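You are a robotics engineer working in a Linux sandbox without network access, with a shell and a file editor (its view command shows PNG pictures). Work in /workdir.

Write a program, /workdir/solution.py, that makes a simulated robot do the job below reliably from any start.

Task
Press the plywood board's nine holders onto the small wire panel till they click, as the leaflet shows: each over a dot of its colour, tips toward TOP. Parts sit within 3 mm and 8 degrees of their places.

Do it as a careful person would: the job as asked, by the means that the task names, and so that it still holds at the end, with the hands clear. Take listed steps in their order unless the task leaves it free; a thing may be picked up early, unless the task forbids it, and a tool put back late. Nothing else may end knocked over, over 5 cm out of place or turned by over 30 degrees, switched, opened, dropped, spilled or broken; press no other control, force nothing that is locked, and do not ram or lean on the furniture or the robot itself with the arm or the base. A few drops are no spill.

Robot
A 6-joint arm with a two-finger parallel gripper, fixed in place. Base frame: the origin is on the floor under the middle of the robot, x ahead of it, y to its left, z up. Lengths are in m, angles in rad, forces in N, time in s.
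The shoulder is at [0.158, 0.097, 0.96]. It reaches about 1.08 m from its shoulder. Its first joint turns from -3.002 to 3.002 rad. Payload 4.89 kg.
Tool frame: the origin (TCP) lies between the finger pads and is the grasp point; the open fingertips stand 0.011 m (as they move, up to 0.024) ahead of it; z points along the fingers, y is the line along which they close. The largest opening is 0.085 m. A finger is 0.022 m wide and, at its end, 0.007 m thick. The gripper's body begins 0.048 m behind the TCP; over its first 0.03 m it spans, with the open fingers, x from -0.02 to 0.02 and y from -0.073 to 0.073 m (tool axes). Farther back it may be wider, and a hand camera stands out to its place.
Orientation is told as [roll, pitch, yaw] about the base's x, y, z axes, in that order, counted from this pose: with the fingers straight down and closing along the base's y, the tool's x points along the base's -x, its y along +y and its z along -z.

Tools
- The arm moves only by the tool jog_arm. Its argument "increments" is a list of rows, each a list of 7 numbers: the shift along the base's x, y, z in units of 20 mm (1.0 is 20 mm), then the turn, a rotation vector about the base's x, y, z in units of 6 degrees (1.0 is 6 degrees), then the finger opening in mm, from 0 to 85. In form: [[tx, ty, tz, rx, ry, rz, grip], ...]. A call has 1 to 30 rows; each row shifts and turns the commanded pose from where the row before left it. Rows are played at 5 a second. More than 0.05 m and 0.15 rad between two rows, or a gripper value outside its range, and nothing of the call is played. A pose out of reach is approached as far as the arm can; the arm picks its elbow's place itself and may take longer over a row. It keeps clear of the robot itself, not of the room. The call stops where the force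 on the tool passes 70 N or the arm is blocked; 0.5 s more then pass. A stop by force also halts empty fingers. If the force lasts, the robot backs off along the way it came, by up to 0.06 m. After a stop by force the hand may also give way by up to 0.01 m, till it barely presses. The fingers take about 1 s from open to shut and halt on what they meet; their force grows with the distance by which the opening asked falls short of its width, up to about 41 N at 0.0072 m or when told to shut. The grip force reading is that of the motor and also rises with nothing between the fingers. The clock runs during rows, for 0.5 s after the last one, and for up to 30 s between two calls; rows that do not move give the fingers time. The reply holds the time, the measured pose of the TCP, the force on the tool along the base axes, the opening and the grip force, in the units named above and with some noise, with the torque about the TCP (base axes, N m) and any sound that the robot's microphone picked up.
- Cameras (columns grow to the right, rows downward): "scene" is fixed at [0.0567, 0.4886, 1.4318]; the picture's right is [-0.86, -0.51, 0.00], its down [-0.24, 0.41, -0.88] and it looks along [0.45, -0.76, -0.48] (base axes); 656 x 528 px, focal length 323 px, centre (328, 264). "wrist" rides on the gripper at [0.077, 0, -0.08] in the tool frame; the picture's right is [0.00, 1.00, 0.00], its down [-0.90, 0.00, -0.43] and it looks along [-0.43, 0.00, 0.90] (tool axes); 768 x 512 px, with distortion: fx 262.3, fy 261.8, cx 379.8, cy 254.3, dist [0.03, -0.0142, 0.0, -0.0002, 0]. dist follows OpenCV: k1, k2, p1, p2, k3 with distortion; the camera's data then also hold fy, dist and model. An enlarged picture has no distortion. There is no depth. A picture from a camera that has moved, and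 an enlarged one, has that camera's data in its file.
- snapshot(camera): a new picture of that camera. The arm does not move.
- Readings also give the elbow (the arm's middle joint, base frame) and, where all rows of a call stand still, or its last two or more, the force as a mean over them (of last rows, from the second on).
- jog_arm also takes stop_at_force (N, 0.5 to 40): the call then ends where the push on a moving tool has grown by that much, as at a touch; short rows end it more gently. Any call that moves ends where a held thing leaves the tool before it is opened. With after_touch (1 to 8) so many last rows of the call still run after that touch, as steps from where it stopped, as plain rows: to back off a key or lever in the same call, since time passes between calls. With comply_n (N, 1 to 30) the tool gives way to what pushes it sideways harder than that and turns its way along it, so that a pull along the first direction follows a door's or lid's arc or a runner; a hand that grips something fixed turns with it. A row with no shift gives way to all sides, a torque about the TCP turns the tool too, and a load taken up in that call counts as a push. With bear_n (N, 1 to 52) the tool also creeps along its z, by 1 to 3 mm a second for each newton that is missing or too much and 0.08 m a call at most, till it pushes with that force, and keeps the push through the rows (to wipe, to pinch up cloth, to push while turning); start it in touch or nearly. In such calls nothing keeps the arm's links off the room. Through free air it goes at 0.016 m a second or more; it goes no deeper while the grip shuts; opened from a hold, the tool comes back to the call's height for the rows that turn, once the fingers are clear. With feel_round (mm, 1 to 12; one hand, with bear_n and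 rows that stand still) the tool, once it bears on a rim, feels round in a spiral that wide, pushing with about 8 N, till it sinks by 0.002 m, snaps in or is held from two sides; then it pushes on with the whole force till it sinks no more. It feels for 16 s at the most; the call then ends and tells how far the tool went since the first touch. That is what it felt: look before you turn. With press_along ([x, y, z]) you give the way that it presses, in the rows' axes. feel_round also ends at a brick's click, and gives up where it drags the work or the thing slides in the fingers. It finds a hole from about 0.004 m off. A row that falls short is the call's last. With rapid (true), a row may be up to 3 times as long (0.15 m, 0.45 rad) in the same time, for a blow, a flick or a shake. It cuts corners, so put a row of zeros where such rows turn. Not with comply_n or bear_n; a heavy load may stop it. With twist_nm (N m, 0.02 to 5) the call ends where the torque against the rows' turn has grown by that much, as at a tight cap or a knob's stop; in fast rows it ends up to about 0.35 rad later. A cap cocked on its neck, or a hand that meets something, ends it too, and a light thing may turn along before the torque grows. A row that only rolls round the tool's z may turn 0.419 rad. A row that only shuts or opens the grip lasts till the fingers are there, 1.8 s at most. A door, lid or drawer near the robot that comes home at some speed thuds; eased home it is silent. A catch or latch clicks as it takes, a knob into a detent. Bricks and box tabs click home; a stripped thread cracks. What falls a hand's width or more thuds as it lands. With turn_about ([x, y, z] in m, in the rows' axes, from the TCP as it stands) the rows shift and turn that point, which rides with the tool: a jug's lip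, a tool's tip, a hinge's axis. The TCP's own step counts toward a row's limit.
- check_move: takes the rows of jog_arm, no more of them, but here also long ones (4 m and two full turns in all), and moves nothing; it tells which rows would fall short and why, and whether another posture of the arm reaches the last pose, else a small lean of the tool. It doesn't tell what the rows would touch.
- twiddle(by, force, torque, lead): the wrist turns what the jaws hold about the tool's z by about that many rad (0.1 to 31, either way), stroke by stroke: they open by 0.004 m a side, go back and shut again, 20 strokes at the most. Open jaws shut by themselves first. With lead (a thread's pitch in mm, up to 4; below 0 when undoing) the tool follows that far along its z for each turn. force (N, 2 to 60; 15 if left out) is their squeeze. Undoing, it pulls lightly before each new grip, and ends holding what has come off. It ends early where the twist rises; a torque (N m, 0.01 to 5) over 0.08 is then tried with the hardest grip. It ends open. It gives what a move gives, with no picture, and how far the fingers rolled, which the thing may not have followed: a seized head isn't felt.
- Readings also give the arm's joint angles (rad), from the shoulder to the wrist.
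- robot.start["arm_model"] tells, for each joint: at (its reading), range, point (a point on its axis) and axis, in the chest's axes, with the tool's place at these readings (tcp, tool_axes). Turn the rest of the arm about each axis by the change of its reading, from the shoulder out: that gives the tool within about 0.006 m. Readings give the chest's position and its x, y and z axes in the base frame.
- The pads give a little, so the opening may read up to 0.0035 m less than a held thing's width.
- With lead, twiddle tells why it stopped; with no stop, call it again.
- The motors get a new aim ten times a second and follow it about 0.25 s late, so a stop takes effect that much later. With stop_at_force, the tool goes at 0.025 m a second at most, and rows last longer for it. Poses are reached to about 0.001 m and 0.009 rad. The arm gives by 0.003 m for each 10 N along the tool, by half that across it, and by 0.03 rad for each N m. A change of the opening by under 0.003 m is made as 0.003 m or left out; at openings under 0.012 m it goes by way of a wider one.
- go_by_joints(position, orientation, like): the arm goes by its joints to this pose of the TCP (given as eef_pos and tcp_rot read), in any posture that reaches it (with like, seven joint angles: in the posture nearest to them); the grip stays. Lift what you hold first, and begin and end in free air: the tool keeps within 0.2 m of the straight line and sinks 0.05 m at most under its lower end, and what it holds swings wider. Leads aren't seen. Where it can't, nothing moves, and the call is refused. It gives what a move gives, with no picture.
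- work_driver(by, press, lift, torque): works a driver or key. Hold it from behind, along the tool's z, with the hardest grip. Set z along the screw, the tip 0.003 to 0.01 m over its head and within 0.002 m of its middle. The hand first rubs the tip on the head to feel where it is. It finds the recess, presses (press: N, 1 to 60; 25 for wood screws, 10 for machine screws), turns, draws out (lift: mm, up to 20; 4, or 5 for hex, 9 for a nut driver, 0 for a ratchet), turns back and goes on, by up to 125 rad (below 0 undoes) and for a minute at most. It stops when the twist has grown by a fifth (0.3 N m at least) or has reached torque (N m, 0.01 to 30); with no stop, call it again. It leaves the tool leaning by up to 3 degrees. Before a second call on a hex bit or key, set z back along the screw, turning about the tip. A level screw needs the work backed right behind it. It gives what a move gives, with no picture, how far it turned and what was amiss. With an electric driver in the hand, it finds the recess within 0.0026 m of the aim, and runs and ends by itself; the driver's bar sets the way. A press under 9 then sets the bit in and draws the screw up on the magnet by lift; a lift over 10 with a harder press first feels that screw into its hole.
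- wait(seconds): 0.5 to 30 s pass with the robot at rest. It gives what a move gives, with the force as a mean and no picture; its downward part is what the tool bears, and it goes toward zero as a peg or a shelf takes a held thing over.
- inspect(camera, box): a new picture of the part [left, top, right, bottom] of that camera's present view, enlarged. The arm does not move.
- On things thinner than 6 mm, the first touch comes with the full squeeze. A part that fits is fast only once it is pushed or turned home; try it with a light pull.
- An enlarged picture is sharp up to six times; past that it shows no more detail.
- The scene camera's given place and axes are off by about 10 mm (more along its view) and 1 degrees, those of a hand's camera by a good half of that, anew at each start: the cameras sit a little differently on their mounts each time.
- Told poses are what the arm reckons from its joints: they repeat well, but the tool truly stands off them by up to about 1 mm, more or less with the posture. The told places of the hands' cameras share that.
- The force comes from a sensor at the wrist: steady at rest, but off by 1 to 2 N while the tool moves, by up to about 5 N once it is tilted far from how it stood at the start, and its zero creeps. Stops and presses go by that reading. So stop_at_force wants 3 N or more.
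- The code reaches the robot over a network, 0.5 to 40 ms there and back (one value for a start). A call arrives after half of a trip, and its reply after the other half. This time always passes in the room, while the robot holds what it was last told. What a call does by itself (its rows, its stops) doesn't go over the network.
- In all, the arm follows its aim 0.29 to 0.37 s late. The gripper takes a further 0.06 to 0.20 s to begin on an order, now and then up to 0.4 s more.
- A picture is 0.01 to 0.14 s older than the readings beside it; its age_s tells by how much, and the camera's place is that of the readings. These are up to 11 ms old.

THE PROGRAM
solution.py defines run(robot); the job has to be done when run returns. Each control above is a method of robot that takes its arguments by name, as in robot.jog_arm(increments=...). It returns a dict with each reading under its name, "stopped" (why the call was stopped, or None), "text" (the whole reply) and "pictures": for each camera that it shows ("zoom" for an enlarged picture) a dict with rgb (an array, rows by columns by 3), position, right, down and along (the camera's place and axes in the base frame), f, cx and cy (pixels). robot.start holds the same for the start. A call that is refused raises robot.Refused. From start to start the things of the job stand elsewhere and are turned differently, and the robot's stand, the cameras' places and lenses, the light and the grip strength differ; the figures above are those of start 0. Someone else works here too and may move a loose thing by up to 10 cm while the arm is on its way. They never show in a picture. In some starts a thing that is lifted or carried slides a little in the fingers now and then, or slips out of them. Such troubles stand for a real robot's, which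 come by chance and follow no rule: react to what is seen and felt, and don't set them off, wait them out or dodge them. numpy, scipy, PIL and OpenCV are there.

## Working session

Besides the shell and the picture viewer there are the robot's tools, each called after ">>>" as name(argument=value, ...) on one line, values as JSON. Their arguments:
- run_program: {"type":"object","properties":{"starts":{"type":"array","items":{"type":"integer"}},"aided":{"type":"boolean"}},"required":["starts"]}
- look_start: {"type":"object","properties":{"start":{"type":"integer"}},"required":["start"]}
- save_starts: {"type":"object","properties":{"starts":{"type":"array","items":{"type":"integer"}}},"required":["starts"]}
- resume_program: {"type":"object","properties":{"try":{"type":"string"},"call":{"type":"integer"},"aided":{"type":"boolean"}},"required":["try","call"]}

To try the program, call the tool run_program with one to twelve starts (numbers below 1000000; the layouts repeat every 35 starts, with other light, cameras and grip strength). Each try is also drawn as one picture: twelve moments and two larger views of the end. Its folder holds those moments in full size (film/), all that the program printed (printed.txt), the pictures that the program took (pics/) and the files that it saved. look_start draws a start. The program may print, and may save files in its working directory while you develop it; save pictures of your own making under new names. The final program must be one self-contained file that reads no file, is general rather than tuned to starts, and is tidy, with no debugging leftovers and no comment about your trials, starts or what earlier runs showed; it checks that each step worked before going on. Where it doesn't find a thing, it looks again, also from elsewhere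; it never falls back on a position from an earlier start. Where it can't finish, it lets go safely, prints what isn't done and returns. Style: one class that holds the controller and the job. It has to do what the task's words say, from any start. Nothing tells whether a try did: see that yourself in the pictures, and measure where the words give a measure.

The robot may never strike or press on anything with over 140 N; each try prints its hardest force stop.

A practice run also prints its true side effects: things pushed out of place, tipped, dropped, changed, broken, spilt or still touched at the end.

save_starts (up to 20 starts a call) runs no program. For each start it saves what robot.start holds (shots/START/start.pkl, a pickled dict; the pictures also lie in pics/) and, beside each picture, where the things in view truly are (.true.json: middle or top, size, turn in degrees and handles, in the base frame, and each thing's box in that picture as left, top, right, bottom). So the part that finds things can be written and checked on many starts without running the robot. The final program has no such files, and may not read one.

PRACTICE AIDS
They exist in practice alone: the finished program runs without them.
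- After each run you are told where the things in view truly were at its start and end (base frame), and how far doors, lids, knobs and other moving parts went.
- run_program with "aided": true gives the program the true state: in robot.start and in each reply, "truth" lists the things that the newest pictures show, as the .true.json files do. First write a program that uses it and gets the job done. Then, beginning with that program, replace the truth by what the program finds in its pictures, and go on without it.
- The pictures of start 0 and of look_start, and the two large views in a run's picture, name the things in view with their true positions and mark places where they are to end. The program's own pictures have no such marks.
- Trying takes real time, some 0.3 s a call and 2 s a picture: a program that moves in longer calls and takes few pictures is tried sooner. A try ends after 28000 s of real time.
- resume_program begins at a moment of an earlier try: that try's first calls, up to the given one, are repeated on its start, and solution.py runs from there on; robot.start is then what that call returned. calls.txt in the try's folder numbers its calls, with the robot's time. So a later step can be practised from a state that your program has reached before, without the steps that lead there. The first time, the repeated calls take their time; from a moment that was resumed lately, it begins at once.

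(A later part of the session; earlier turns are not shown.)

```bash
cd /workdir; wc -l dev/src/*.py solution.py; ls runs | tail -5; df -h . | tail -1
```

```text
   142 dev/src/10_geometry.py
   113 dev/src/20_shapes.py
   142 dev/src/30_hand.py
   112 dev/src/40_pictures.py
   438 dev/src/50_seeing.py
    73 dev/src/60_grips.py
   352 dev/src/70_control.py
   223 dev/src/75_plan.py
   250 dev/src/80_actions.py
   178 dev/src/90_job.py
  2024 solution.py
  4047 total
028_start40
029_start35
029_start40
030_start35
030_start39
/dev/vda        252G  6.0G   76G   8% /
```

```bash
cd /workdir; cat dev/src/50_seeing.py
```

```text
# ---------------------------------------------------------------- finding the holders

def sections(boxes):
    """The corners of boxes, cut into lengths of at most 50 mm."""
    pieces = []
    for low, high in boxes:
        counts = np.ceil((high - low) / (50 * MM))
        pieces += [corners(low + np.array([k, k + 1]) * (high - low) / counts) for k in grid(*map(np.arange, counts))]
    return np.array(pieces)


RIM_PIECES, BRACKET_PIECES, BORDER_PIECES, WIRE_PIECES = map(sections, (WOOD[1:], BRACKETS, BORDER, WIRES))
PLYWOOD_PIECES, SHEET_PIECES = sections(WOOD[:1]), sections([box(-149, 149, -76, 76, 0, 1)])
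DOT_PIECES = DOTS[:, None] + DOT_RADIUS * turn(np.outer(np.arange(16) * np.pi / 8, UP))[:, 0]
FIXTURE_PLANES = np.array([face_planes(corners(b)) for b in WOOD + BRACKETS + BORDER])


def paint(view, pose, pieces, grow=0):
    """The pixels that convex pieces cover, and those up to `grow` pixels away."""
    mask = np.zeros(view.rgb.shape[:2], np.uint8)
    for piece in pieces:
        pixels, depth = project(view, apply(pose, piece))
        if depth.min() > 5 * MM:
            cv2.fillConvexPoly(mask, cv2.convexHull(np.int32(pixels * 16)), 1, shift=4)
    return cv2.dilate(mask, np.ones((2 * round(grow) + 1,) * 2, np.uint8)) > 0


def tints(rgb):
    """For each pixel its lightness, its red over green and its green over blue, as logarithms."""
    red, green, blue = np.moveaxis(np.log(blurred(rgb, 0.8) + 12), -1, 0)
    return np.stack([(red + green + blue) / 3, red - green, green - blue], -1)


def wood_tint(views, board):
    """The tint of the plywood beside the panel."""
    places = apply(board, grid(np.r_[-0.29:-0.16:0.008, 0.165:0.29:0.008], np.r_[-0.085:0.09:0.008], [0.0]))
    seen = [(view, project(view, places)[0]) for view in views]
    samples = [sample(tints(view.rgb), pixels[within(view, pixels)]) for view, pixels in seen]
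    return np.median(np.vstack(samples), axis=0)


def sort_pixels(view, board, wood):
    """Give the view masks of the wood, of each holder's colour and of the things whose places are known."""
    light, red, yellow = np.moveaxis(tints(view.rgb) - wood, -1, 0)
    fingers = [on_both_fingers(corners(b), view.gap).reshape(2, 8, 3) for b in FINGER_BOXES + LINK_BOXES]
    view.hand = paint(view, view.tool, [*np.vstack(fingers), *sections(BODY_BOXES[:1])], view.focal / 130)
    woody = (abs(red) < 0.2) & (yellow > -0.13) & (yellow < 0.45) & ~view.hand
    light -= np.median(light[woody]) if woody.mean() > 0.03 else 0.0
    grey = (red < 0.03) & (red > -0.3) & (yellow < -0.15) & (red + yellow > -0.75)
    view.colours = {"orange": (red + 0.12 * light > 0.18) & (yellow > 0.15), "green": (red < -0.35) & (yellow > 0.05),
                    "blue": (red < -0.35) & (yellow < -0.45), "white": grey & (light > -0.8)}
    coloured = view.colours["orange"] | view.colours["green"] | view.colours["blue"]
    view.colours["black"] = (grey & (light < -0.55)) | ((light < -1.55) & ~coloured)
    view.wood, view.shaded = woody & (light > -1.15), light < -0.4
    view.tawny = red + 0.5 * yellow + 0.15 * light > 0.08
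    view.scale = view.focal / (view.pose[2, 3] - board[2, 3]) * MM
    view.rim, view.plywood = paint(view, board, RIM_PIECES), paint(view, board, PLYWOOD_PIECES)
    view.brackets, view.sheet = paint(view, board, BRACKET_PIECES, view.scale), paint(view, board, SHEET_PIECES)
    view.border = view.brackets | paint(view, board, BORDER_PIECES, view.scale)
    view.wires = paint(view, board, WIRE_PIECES, 0.6 * view.scale)
    view.dots = {colour: paint(view, board, DOT_PIECES[[step[0] == colour for step in LEAFLET]], view.scale)
                 for colour in NAMES}
    view.tone = blurred(np.sqrt(view.rgb + 8.0), 1.0)
    paleness = light - 3.5 * (red + yellow)
    bare = view.sheet & grey & ~view.wires & ~view.border & ~view.hand & ~np.any(list(view.dots.values()), axis=0)
    paleness -= np.median(paleness[bare]) if bare.mean() > 0.02 else 1.0
    view.pale, view.dull = paleness > 0.22, (paleness < 0.1) & (paleness > -0.35)


def evidence(view, colour, known, off_board=False):
    """For each pixel: 1 if it shows a loose holder of this colour, -1 if there is none, else 0."""
    shown = view.colours[colour] & ~view.dots[colour]
    empty = view.wood & ~(view.plywood if off_board else view.rim) & ~view.rim
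    if colour == "orange":
        empty &= ~view.tawny
    if colour == "black":
        shown &= ~view.brackets & ~(view.border & view.colours["white"])
    if colour == "white":
        shown &= (view.pale | ~view.sheet) & ~view.wires & ~view.border
    bare_sheet = view.sheet & view.colours["white"] & ~view.border
    empty |= bare_sheet & view.dull & ~view.wires if colour == "white" else bare_sheet
    for other in ("orange", "green", "blue"):
        empty |= view.dots[other] & view.colours[other] & (other != colour)
    unclear = view.hand.copy()
    for holder in known:
        unclear |= paint(view, holder.pose, holder.shape.pieces, 0.3 * view.scale)
    mirrored = view.shaded & view.wood & (colour == "black")
    return np.select([unclear, shown, empty & mirrored, empty], [0, 1, -0.2, -1]).astype(np.float32)


def likely_places(views, maps, board, area):
    """Places in an area of the board's frame where the views agree on a patch of a holder's size."""
    cell = 2.5 * MM
    xs, ys = (np.arange(low, high, cell) for low, high in area.T)
    points = apply(board, grid(xs, ys, np.arange(-3, 28, 6) * MM))
    votes = []
    for view, marks in zip(views, maps):
        pixels = project(view, points)[0]
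        votes.append(sample(marks, pixels) * within(view, pixels))
    yes, no = np.maximum(votes, 0).sum(0), np.maximum(np.negative(votes), 0).sum(0)
    solid = ((yes > 1.5) & (no < 0.25 * yes)).reshape(len(xs), len(ys), -1)
    depth = np.minimum(solid.sum(2), 3) / 3
    patch = ndimage.uniform_filter(depth, 6) - ndimage.uniform_filter(depth, 22)
    peaks = np.argwhere((patch == ndimage.maximum_filter(patch, 9)) & (patch > 0.15))
    places = []
    for i, j in sorted(peaks, key=lambda peak: -patch[tuple(peak)]):
        near = solid[max(i - 2, 0):i + 3, max(j - 2, 0):j + 3].sum((0, 1)) + 1e-3
        place = np.array([xs[i], ys[j], np.average(np.arange(-3, 28, 6) * MM, weights=near)])
        if all(np.linalg.norm(place - other) > 12 * MM for other in places):
            places.append(place)
    return apply(board, np.reshape(places, (-1, 3)))


def leverage(view, points, pixels, normals, centre):
    """How far points move along normals in the picture when a body shifts and turns about its centre."""
    outward = dot(normals, pixels - view.centre)[..., None] / view.focal
    pull = np.concatenate([normals, -outward], -1) @ view.pose[:3, :3].T
    return np.concatenate([pull, np.cross(points - centre, pull)], -1)


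def nudged(pose, centre, step):
    """The pose(s) shifted by step[:3] and turned by step[3:6] about the centre."""
    return frame(centre + step[..., :3], turn(step[..., 3:6])) @ frame(-centre) @ pose


def middle_of(shape, pose):
    return pose[:3, :3] @ shape.middle + pose[:3, 3]


def apart(shape, first, second):
    """How far a holder's corners lie from each other in two poses, at most."""
    return abs(apply(first, shape.corners) - apply(second, shape.corners)).max()


def trial_poses(shape, place):
    """Poses all round a place: lying on any side, propped up, upright and upside down."""
    lying = Rotation.from_euler("zyz", grid(np.arange(0, 360, 45), [70, 90, 110], np.arange(0, 360, 40)), True)
    standing = Rotation.from_euler("zyz", grid([0], [0, 180], np.arange(0, 360, 30)), True)
    axes = np.concatenate([lying.as_matrix(), standing.as_matrix()])
    return np.concatenate([frame(place - axes @ anchor, axes) for anchor in (shape.weight_centre, 8 * MM * UP)])


def squeeze_in(shape, poses, views, maps, keep):
    """Move the poses till the holder lies within its colour in all views; return those that fit best."""
    fields = []
    for marks in maps:
        barred, unshown = (cv2.distanceTransform(np.uint8(mask), cv2.DIST_L2, 5) for mask in (marks < -0.5, marks <= 0))
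        distance = blurred(0.7 * np.minimum(barred, 200) + 0.3 * np.minimum(unshown, 200), 1.0)
        fields.append(np.dstack([distance, *np.gradient(distance)[::-1]]))
    for round_ in range(15):
        points, centre = apply(poses, shape.probes), apply(poses, shape.middle[None])
        curvature, slope, cost = np.diag([1, 1, 1, 2e-4, 2e-4, 2e-4]) * 0.5, 0.0, 0.0
        for view, field in zip(views, fields):
            pixels, depth = project(view, points)
            values = sample(field, pixels) * within(view, pixels)[..., None]
            miss = values[..., 0] * depth / view.focal
            rows = leverage(view, points, pixels, values[..., 1:], centre)
            weighted = np.swapaxes(rows / (1 + (miss[..., None] / (4 * MM)) ** 2), 1, 2)
            curvature, slope = curvature + weighted @ rows, slope + weighted @ miss[..., None]
            cost += np.minimum(miss, 3 * MM).mean(1)
        poses = nudged(poses, centre[:, 0], -1.3 * np.linalg.solve(curvature, slope)[..., 0])
        poses = poses[np.argsort(cost)[:max(keep, int(len(poses) * (1 if round_ < 3 else 0.8)))]]
    return poses


def distinct(shape, poses, count):
    """The first few poses that differ from each other."""
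    poses, chosen = np.array(poses), []
    while len(poses) and len(chosen) < count:
        chosen.append(poses[0])
        twins = apply(poses[0] @ spin(np.array([0, np.pi * shape.symmetric])), shape.probes)
        poses = poses[abs(apply(poses, shape.probes)[:, None] - twins).max((2, 3)).min(1) > 4 * MM]
    return chosen


def edge_search(view, points, directions, reach, offset):
    """Look across predicted edges: their pixels and normals, the way to the best edge near, and strengths."""
    pixels, depth = project(view, points)
    along = unit(project(view, points + 0.1 * MM * directions)[0] - pixels)
    normals = along[:, ::-1] * [1, -1]
    pixel_size = depth.mean() / view.focal
    count = int(2 * reach / pixel_size) + 2
    steps = np.arange(-count, count + 1) / 2
    line = (pixels + offset / pixel_size)[:, None] + normals[:, None] * steps[:, None]
    profile = sum(sample(view.tone, line + k * along[:, None]) for k in (-1.5, 0, 1.5)) / 3
    strength = 2 * np.linalg.norm(np.gradient(profile, axis=1), axis=2)
    peak = (strength[:, 1:-1] >= strength[:, :-2]) & (strength[:, 1:-1] >= strength[:, 2:])
    merit = strength[:, 1:-1] * peak * np.exp(-(steps[1:-1] * pixel_size / reach) ** 2)
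    best = merit.argmax(1)
    return pixels, normals, steps[1:-1][best] * pixel_size, merit[np.arange(len(best)), best]


def visible_edges(shape, pose, view, board, others):
    """Points on the holder's edges that the view can show, and the edges' directions."""
    eye = view.pose[:3, 3]
    own_eye = apply(inverse(pose), eye[None])[0]
    seen = ~blocked(shape.planes, shape.edges, own_eye) & (abs(shape.directions @ unit(own_eye)) < 0.95)
    points, directions = apply(pose, shape.edges[seen]), shape.directions[seen] @ pose[:3, :3].T
    pixels = project(view, points)[0]
    seen = within(view, pixels, 4) & (sample(np.uint8(view.hand), pixels) == 0)
    for planes, place in [(FIXTURE_PLANES, shifted(board, -MM * UP))] + [(o.shape.planes, o.pose) for o in others]:
        seen &= ~blocked(planes, apply(inverse(place), points), apply(inverse(place), eye[None])[0])
    return points[seen], directions[seen]


def snap_to_edges(shape, pose, views, board, others, reaches, stiffness=np.zeros((6, 6))):
    """Refine a pose on the edges in the views; also return the share of its edges that they show.

    The stiffness ties the pose to where it began.  Of several views each may be a little off.
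    """
    size = 6 + 2 * len(views)
    prior = np.diag(np.r_[np.zeros(6), np.full(size - 6, 3.0 if len(views) > 1 else 1e6)])
    prior[:6, :6] = stiffness
    damping = np.diag(np.r_[0.05, 0.05, 0.05, 1e-5, 1e-5, 1e-5, np.zeros(size - 6)])
    moved, support = np.zeros(size), 0.0
    for reach in reaches:
        centre, rows, misses, strengths = middle_of(shape, pose), [], [], []
        for k, view in enumerate(views):
            points, directions = visible_edges(shape, pose, view, board, others)
            if len(points) > 10:
                own = slice(6 + 2 * k, 8 + 2 * k)
                pixels, normals, miss, strength = edge_search(view, points, directions, reach, moved[own])
                row = np.zeros((len(points), size))
                row[:, :6], row[:, own] = leverage(view, points, pixels, normals, centre), normals
                rows.append(row), misses.append(miss), strengths.append(np.minimum(strength / 0.5, 1))
        if not rows:
            return pose, 0.0
        rows, misses, strengths, step = np.vstack(rows), np.hstack(misses), np.hstack(strengths), np.zeros(size)
        for _ in range(4):
            weighted = rows.T * strengths / (1 + ((misses - rows @ step) / (reach / 3)) ** 2)
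            step = np.linalg.solve(weighted @ rows + prior + damping, weighted @ misses - prior @ moved)
        pose, moved = nudged(pose, centre, step), moved + step
        support = np.mean(strengths * np.exp(-((misses - rows @ step) / (0.6 * MM)) ** 2))
    return pose, support


def overlap(shape, pose, views, maps):
    """How well the holder's outline matches its colour's patches: 1 if perfectly."""
    gain = area = 0.0
    for view, marks in zip(views, maps):
        covered = paint(view, pose, shape.pieces)
        width = 2 * round(1.2 * view.scale) + 1
        around = cv2.dilate(np.uint8(covered), np.ones((2 * width + 1,) * 2, np.uint8)) > 0
        around &= ~ndimage.binary_fill_holes(covered)
        gain += (marks[covered].sum() - np.maximum(marks[around], 0).sum()) / view.scale ** 2
        area += (0.3 * covered.sum() + 0.7 * abs(marks[covered]).sum()) / view.scale ** 2
    return gain / (area + 1e-6)


def off_the_ground(shape, pose, board):
    """A penalty for a pose that floats above the board and the desk, or sinks into them."""
    gap = headroom(BARE_BOARD, apply(inverse(board) @ pose, shape.edges))
    return float(np.clip((max(gap.min(), -np.percentile(gap, 4)) - 1.5 * MM) / (20 * MM), 0, 0.25))


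def cropped(view, place, radius):
    """The part of a view around a place."""
    pixel, depth = project(view, place)
    low, high = (np.maximum(pixel + sign * radius * view.focal / depth, 0).astype(int) for sign in (-1, 1))
    window = np.s_[low[1]:high[1], low[0]:high[0]]

    def cut(value):
        if isinstance(value, dict):
            return {key: cut(item) for key, item in value.items()}
        return value[window] if np.shape(value)[:2] == view.rgb.shape[:2] else value

    return Record(**{**cut(vars(view)), "centre": view.centre - low})


def on_plywood(board, place):
    return bool((abs(apply(inverse(board), place[None])[0, :2] - [0.0, 0.004]) < [0.294, 0.094]).all())


def on_crossing(board, place):
    """The upright poses on the wire crossing under a place; none if it lies off the panel."""
    cell = np.round(apply(inverse(board), place[None])[0, :2] / PITCH)
    turns = np.arange(4 if (abs(cell) <= [3, 1]).all() else 0) * np.pi / 2
    return [board @ frame([*cell * PITCH, SEAT_HEIGHT + MM]) @ spin(angle) for angle in turns]


def fit_holder(colour, place, views, board, known, thorough):
    """The holder of this colour that best explains the views around a place."""
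    shape = holder_shape(colour)
    views = [cropped(view, place, shape.height + 12 * MM) for view in views if within(view, project(view, place)[0], 8)]
    others = [h for h in known if np.linalg.norm(h.pose[:3, 3] - place) < 0.11]
    maps = [evidence(view, colour, others, not on_plywood(board, place)) for view in views]
    best = np.argsort([-(marks > 0).sum() / view.scale for view, marks in zip(views, maps)])[:4]
    views, maps = [views[k] for k in best], [maps[k] for k in best]
    if len(views) < 2:
        return None
    poses = distinct(shape, squeeze_in(shape, trial_poses(shape, place), views, maps, 250), 40)
    poses.sort(key=lambda pose: off_the_ground(shape, pose, board) - overlap(shape, pose, views, maps))
    turned = squeeze_in(shape, poses[0] @ spin(np.arange(1, 4) * np.pi / 2), views, maps, 3)

    def best_of(starts):
        fits = []
        for start in starts:
            pose, support = snap_to_edges(shape, start, views, board, others, np.array([2.5, 2.0, 1.5, 1.1, 0.9]) * MM)
            score = support + overlap(shape, pose, views, maps) - off_the_ground(shape, pose, board)
            fits.append(Record(colour=colour, shape=shape, pose=pose, support=support, score=score))
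        return max(fits, key=lambda fit: fit.score + fit.support)

    fit = best_of([*distinct(shape, [*poses[:7], *turned], 10), *on_crossing(board, place)])
    if not thorough or fit.score < 0.5:
        return fit
    if fit.support < 0.75:
        fit = best_of([fit.pose, *poses[7:]])
    if fit.support < 0.75:
        tumbled = frame(shape.middle, Rotation.create_group("O").as_matrix()) @ frame(-shape.middle)
        fit = best_of(distinct(shape, [fit.pose, *fit.pose @ tumbled], 24))
    steps = np.diag([3 * MM] * 3 + [15 * DEG] * 3)
    before = 0.0
    while before + 0.015 < fit.support < 0.8:
        before = fit.support
        fit = best_of([fit.pose, *nudged(fit.pose, middle_of(shape, fit.pose), np.vstack([steps, -steps]))])
    return fit


def distance_to(holder, place):
    return np.linalg.norm(apply(holder.pose, holder.shape.edges) - place, axis=1).min()


def find_holders(views, board, area, known, thorough=False):
    """The holders that the views show in an area of the board's frame, and doubtful ones."""
    found, doubtful = [], []
    for colour in ("green", "orange", "blue", "white", "black"):
        maps = [evidence(view, colour, known + found) for view in views]
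        for place in likely_places(views, maps, board, area)[:10]:
            if all(distance_to(holder, place) > 7 * MM for holder in found if holder.colour == colour):
                fit = fit_holder(colour, place, views, board, known + found, thorough)
                if fit:
                    (found if fit.score > 1.2 or (fit.support > 0.75 and fit.score > 0.9) else doubtful).append(fit)
    return found, doubtful


# ---------------------------------------------------------------- measuring in a single view

def tied(direction):
    """A stiffness that keeps a pose from moving along a direction which one view can't judge."""
    stiffness = np.diag([0.05, 0.05, 0.05, 4e-4, 4e-4, 4e-4])
    stiffness[:3, :3] += 8 * np.outer(direction, direction)
    return stiffness


def sight(view, board, holder, pose, others, slides=None, direction=None):
    """Where a view shows a holder that is expected at a pose, or moved from there by one of some slides."""
    shape, centre = holder.shape, middle_of(holder.shape, pose)
    ray = unit(centre - view.pose[:3, 3])
    if slides is None:
        across = unit(np.cross(ray, view.pose[:3, :2].T))
        slides = np.pad(grid([-MM, 0, MM], [-MM, 0, MM]) @ across, ((0, 0), (0, 3)))
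    stiffness = tied(ray if direction is None else direction)
    fits = [snap_to_edges(shape, start, [view], board, others, np.array([1.2, 0.9, 0.7]) * MM, stiffness)
            for start in nudged(pose, centre, slides)]
    marks = evidence(view, holder.colour, others, True)
    fits = [Record(pose=pose, support=support, score=support + 0.5 * overlap(shape, pose, [view], [marks]))
            for pose, support in sorted(fits, key=lambda fit: -fit[1])[:8]]
    return max(fits, key=lambda fit: fit.score)


def sight_in_hand(view, board, holder):
    """Where a view shows the held holder, which may have slid and turned between the pads."""
    expected = view.tool @ holder.in_hand
    x, y, z = view.tool[:3, :3].T
    best = sight(view, board, holder, expected, [])
    sunk = dot(middle_of(holder.shape, best.pose) - middle_of(holder.shape, expected), z)
    if sunk > 0.7 * MM:  # one view can't tell a slide from a shift across the fingers; a slide is likelier
        best = sight(view, board, holder, expected, [], np.outer([2, 3, 4], np.r_[sunk * z, 0, 0, 0]), x)
    for angles, doubt in (([0], 0.06), (np.arange(-28, 29, 4) * DEG, 0.12)):
        if best.support < 0.88 - doubt:
            shift, angle = grid(np.arange(-6, 16, 1.5) * MM, angles).T
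            slid = sight(view, board, holder, expected, [], np.hstack([np.outer(shift, z), np.outer(angle, y)]), x)
            best = slid if slid.score > best.score + doubt else best
    return best


def sight_wires(view, board, holders, crossing):
    """The board's pose as the wires around a crossing show it, and how clearly they show."""
    along_x = grid(np.arange(-140, 141, 2.5) * MM, np.arange(-1, 2) * PITCH, [11.5 * MM])
    along_y = grid(np.arange(-3, 4) * PITCH, np.arange(-68, 69, 2.5) * MM, [8.5 * MM])
    middles, directions = np.vstack([along_x, along_y]), np.repeat(np.eye(3)[:2], [len(along_x), len(along_y)], 0)
    aside = 1.5 * MM * unit(np.cross(directions, apply(inverse(board), view.pose[None, :3, 3]) - middles))
    wires = Record(edges=np.vstack([middles + aside, middles - aside]), directions=np.vstack([directions] * 2),
                   planes=FIXTURE_PLANES, middle=crossing + 10 * MM * UP)
    stiffness = np.diag([0.05, 0.05, 0.5, 10.0, 10.0, 1e-3])
    fits = [snap_to_edges(wires, start, [view], board, holders, np.array([1.2, 0.8, 0.6]) * MM, stiffness)
            for start in shifted(board, grid(*[np.arange(-2, 3, 2) * MM] * 2, [0.0]))]
    return max(fits, key=lambda fit: fit[1])


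# ---------------------------------------------------------------- the other things on the desk

def beside_board(points, margin):
    """Which points of the board's frame lie behind the board or beyond its ends."""
    return ((abs(points[:, 0]) > 0.3 + margin) | (points[:, 1] > 0.104 + margin)) & (points[:, 1] > -0.1)


def tall_things(views, board):
    """Points on tall things, in the board's frame, from three views taken side by side."""
    eye = views[0].pose[:3, 3]
    right = unit(views[2].pose[:3, 3] - eye)
    down = unit(np.cross(views[0].pose[:3, 2], right))
    level = Record(pose=frame(eye, np.stack([right, down, np.cross(right, down)], -1)),
                   focal=views[0].focal, centre=views[0].centre)
    ways = rays(level, np.dstack(np.indices(views[0].rgb.shape[:2])[::-1]))
    images = [sample(view.rgb, project(view, view.pose[:3, 3] + ways)[0]) for view in views]
    matcher = cv2.StereoSGBM_create(0, 96, 5, P1=600, P2=4800, disp12MaxDiff=1, uniquenessRatio=15,
                                    speckleWindowSize=400, speckleRange=1, mode=cv2.STEREO_SGBM_MODE_HH)
    rough, fine = (level.focal * np.linalg.norm(views[k].pose[:3, 3] - eye)
                   / np.maximum(matcher.compute(images[0], images[k]) / 16, 1) for k in (1, 2))
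    agreed = ndimage.binary_opening((abs(rough - fine) < 0.05 * fine) & (fine < 1.0), iterations=2)
    points = apply(inverse(board), eye + ways[agreed] * fine[agreed, None])
    return points[(points[:, 2] > 35 * MM) & beside_board(points, 25 * MM)]


def low_things(views, board, holders):
    """Points, in the board's frame, on top of the space around it through which no view shows wood."""
    free = []
    for view in views:
        mask = view.wood | view.plywood | view.rim
        for holder in holders:
            mask |= paint(view, holder.pose, holder.shape.pieces, 3 * view.scale)
        free.append(np.float32(mask & ~view.hand))
    columns = grid(np.arange(-0.45, 0.45, MM), np.arange(-0.1, 0.25, MM), [-7 * MM])
    columns = columns[beside_board(columns, 4 * MM)]
    tops, rising = np.full(len(columns), np.nan), np.arange(len(columns))
    for level in range(8):
        seen = clear = 0
        for view, mask in zip(views, free):
            pixels = project(view, apply(board, columns[rising] + level * 4 * MM * UP))[0]
            shown = within(view, pixels) & (sample(np.uint8(view.hand), pixels) == 0)
            seen, clear = seen + shown, clear + shown * sample(mask, pixels)
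        solid = (seen >= 2) & (clear < 0.5)
        tops[rising[solid]] = (level + 1) * 4 * MM
        rising = rising[solid | (level < 3)]  # the lowest levels may overhang, as a scale's plate does
    return (columns + np.outer(tops, UP))[np.isfinite(tops)]
```

```bash
cd /workdir; ls -lt runs | head -14; for d in runs/027* runs/028* runs/029* runs/030*; do echo == $d; ls $d | head -8; tail -3 $d/printed.txt 2>/dev/null | cut -c1-200; done; ls -l solution.py dev/sol.py dev/src
```

```text
total 540
drwxr-xr-x 4 agent agent  4096 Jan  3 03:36 030_start39
drwxr-xr-x 4 agent agent  4096 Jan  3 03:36 030_start35
drwxr-xr-x 4 agent agent  4096 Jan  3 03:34 029_start40
drwxr-xr-x 4 agent agent  4096 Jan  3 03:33 029_start35
drwxr-xr-x 4 agent agent  4096 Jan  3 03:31 028_start40
drwxr-xr-x 4 agent agent  4096 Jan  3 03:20 026_start35
drwxr-xr-x 4 agent agent  4096 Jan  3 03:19 026_start37
drwxr-xr-x 4 agent agent  4096 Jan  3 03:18 026_start39
drwxr-xr-x 4 agent agent  4096 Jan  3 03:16 026_start50
drwxr-xr-x 4 agent agent  4096 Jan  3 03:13 026_start45
drwxr-xr-x 4 agent agent  4096 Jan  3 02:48 026_start40
drwxr-xr-x 4 agent agent  4096 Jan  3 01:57 025_start6
drwxr-xr-x 4 agent agent  4096 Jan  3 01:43 024_start6
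== runs/027*
== runs/028_start40
calls.txt
film
film.png
pics
printed.txt
solution.py
joints allow a turn about the tool's z of: [5.061, -1.047]
chest position: [-0.0001, -0.0001, 0.96]
chest axes: [[1.0, 0.0, 0.0], [0.0, 1.0, 0.0], [0.0, 0.0, 1.0]]
== runs/029_start35
calls.txt
film
film.png
map.txt
pics
printed.txt
solution.py
1.4 0.4 BBBBBB.............BB
1.4 0.55 BBBBB...............B
1.4 0.7 BBBBxxxxxxxxxxxxxxxxB
== runs/029_start40
calls.txt
film
film.png
map.txt
pics
printed.txt
solution.py
1.4 0.4 BBBBBBBBBBBBBBBBBBBBB
1.4 0.55 BBBBBBBBBBBBBBBBBBBBB
1.4 0.7 BBBBBBBBBBBBBBBBBBBBB
== runs/030_start35
calls.txt
film
film.png
map.pkl
pics
printed.txt
solution.py
{'stopped': '', 'text': '', 'clock': '', 'eef_pos': '', 'tcp_rot': '', 'wrist_force': '', 'torque': '', 'finger_gap': '', 'finger_force': '', 'joint angles': '', 'elbow': '', 'chest position': '', 'ch
254 254
== runs/030_start39
calls.txt
film
film.png
map.pkl
pics
printed.txt
solution.py
{'stopped': '', 'text': '', 'clock': '', 'eef_pos': '', 'tcp_rot': '', 'wrist_force': '', 'torque': '', 'finger_gap': '', 'finger_force': '', 'joint angles': '', 'elbow': '', 'chest position': '', 'ch
251 251
-rw-r--r-- 1 agent agent 108254 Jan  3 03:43 dev/sol.py
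-rw-r--r-- 1 agent agent 108254 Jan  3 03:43 solution.py

dev/src:
total 128
-rw-r--r-- 1 agent agent  5541 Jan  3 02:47 10_geometry.py
-rw-r--r-- 1 agent agent  5963 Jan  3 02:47 20_shapes.py
-rw-r--r-- 1 agent agent  7559 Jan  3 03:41 30_hand.py
-rw-r--r-- 1 agent agent  5659 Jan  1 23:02 40_pictures.py
-rw-r--r-- 1 agent agent 24365 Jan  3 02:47 50_seeing.py
-rw-r--r-- 1 agent agent  4328 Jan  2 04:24 60_grips.py
-rw-r--r-- 1 agent agent 18391 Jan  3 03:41 70_control.py
-rw-r--r-- 1 agent agent 15338 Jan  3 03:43 75_plan.py
-rw-r--r-- 1 agent agent 12809 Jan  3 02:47 80_actions.py
-rw-r--r-- 1 agent agent  8300 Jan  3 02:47 90_job.pyls: cannot access 'runs/027*': No such file or directory
```

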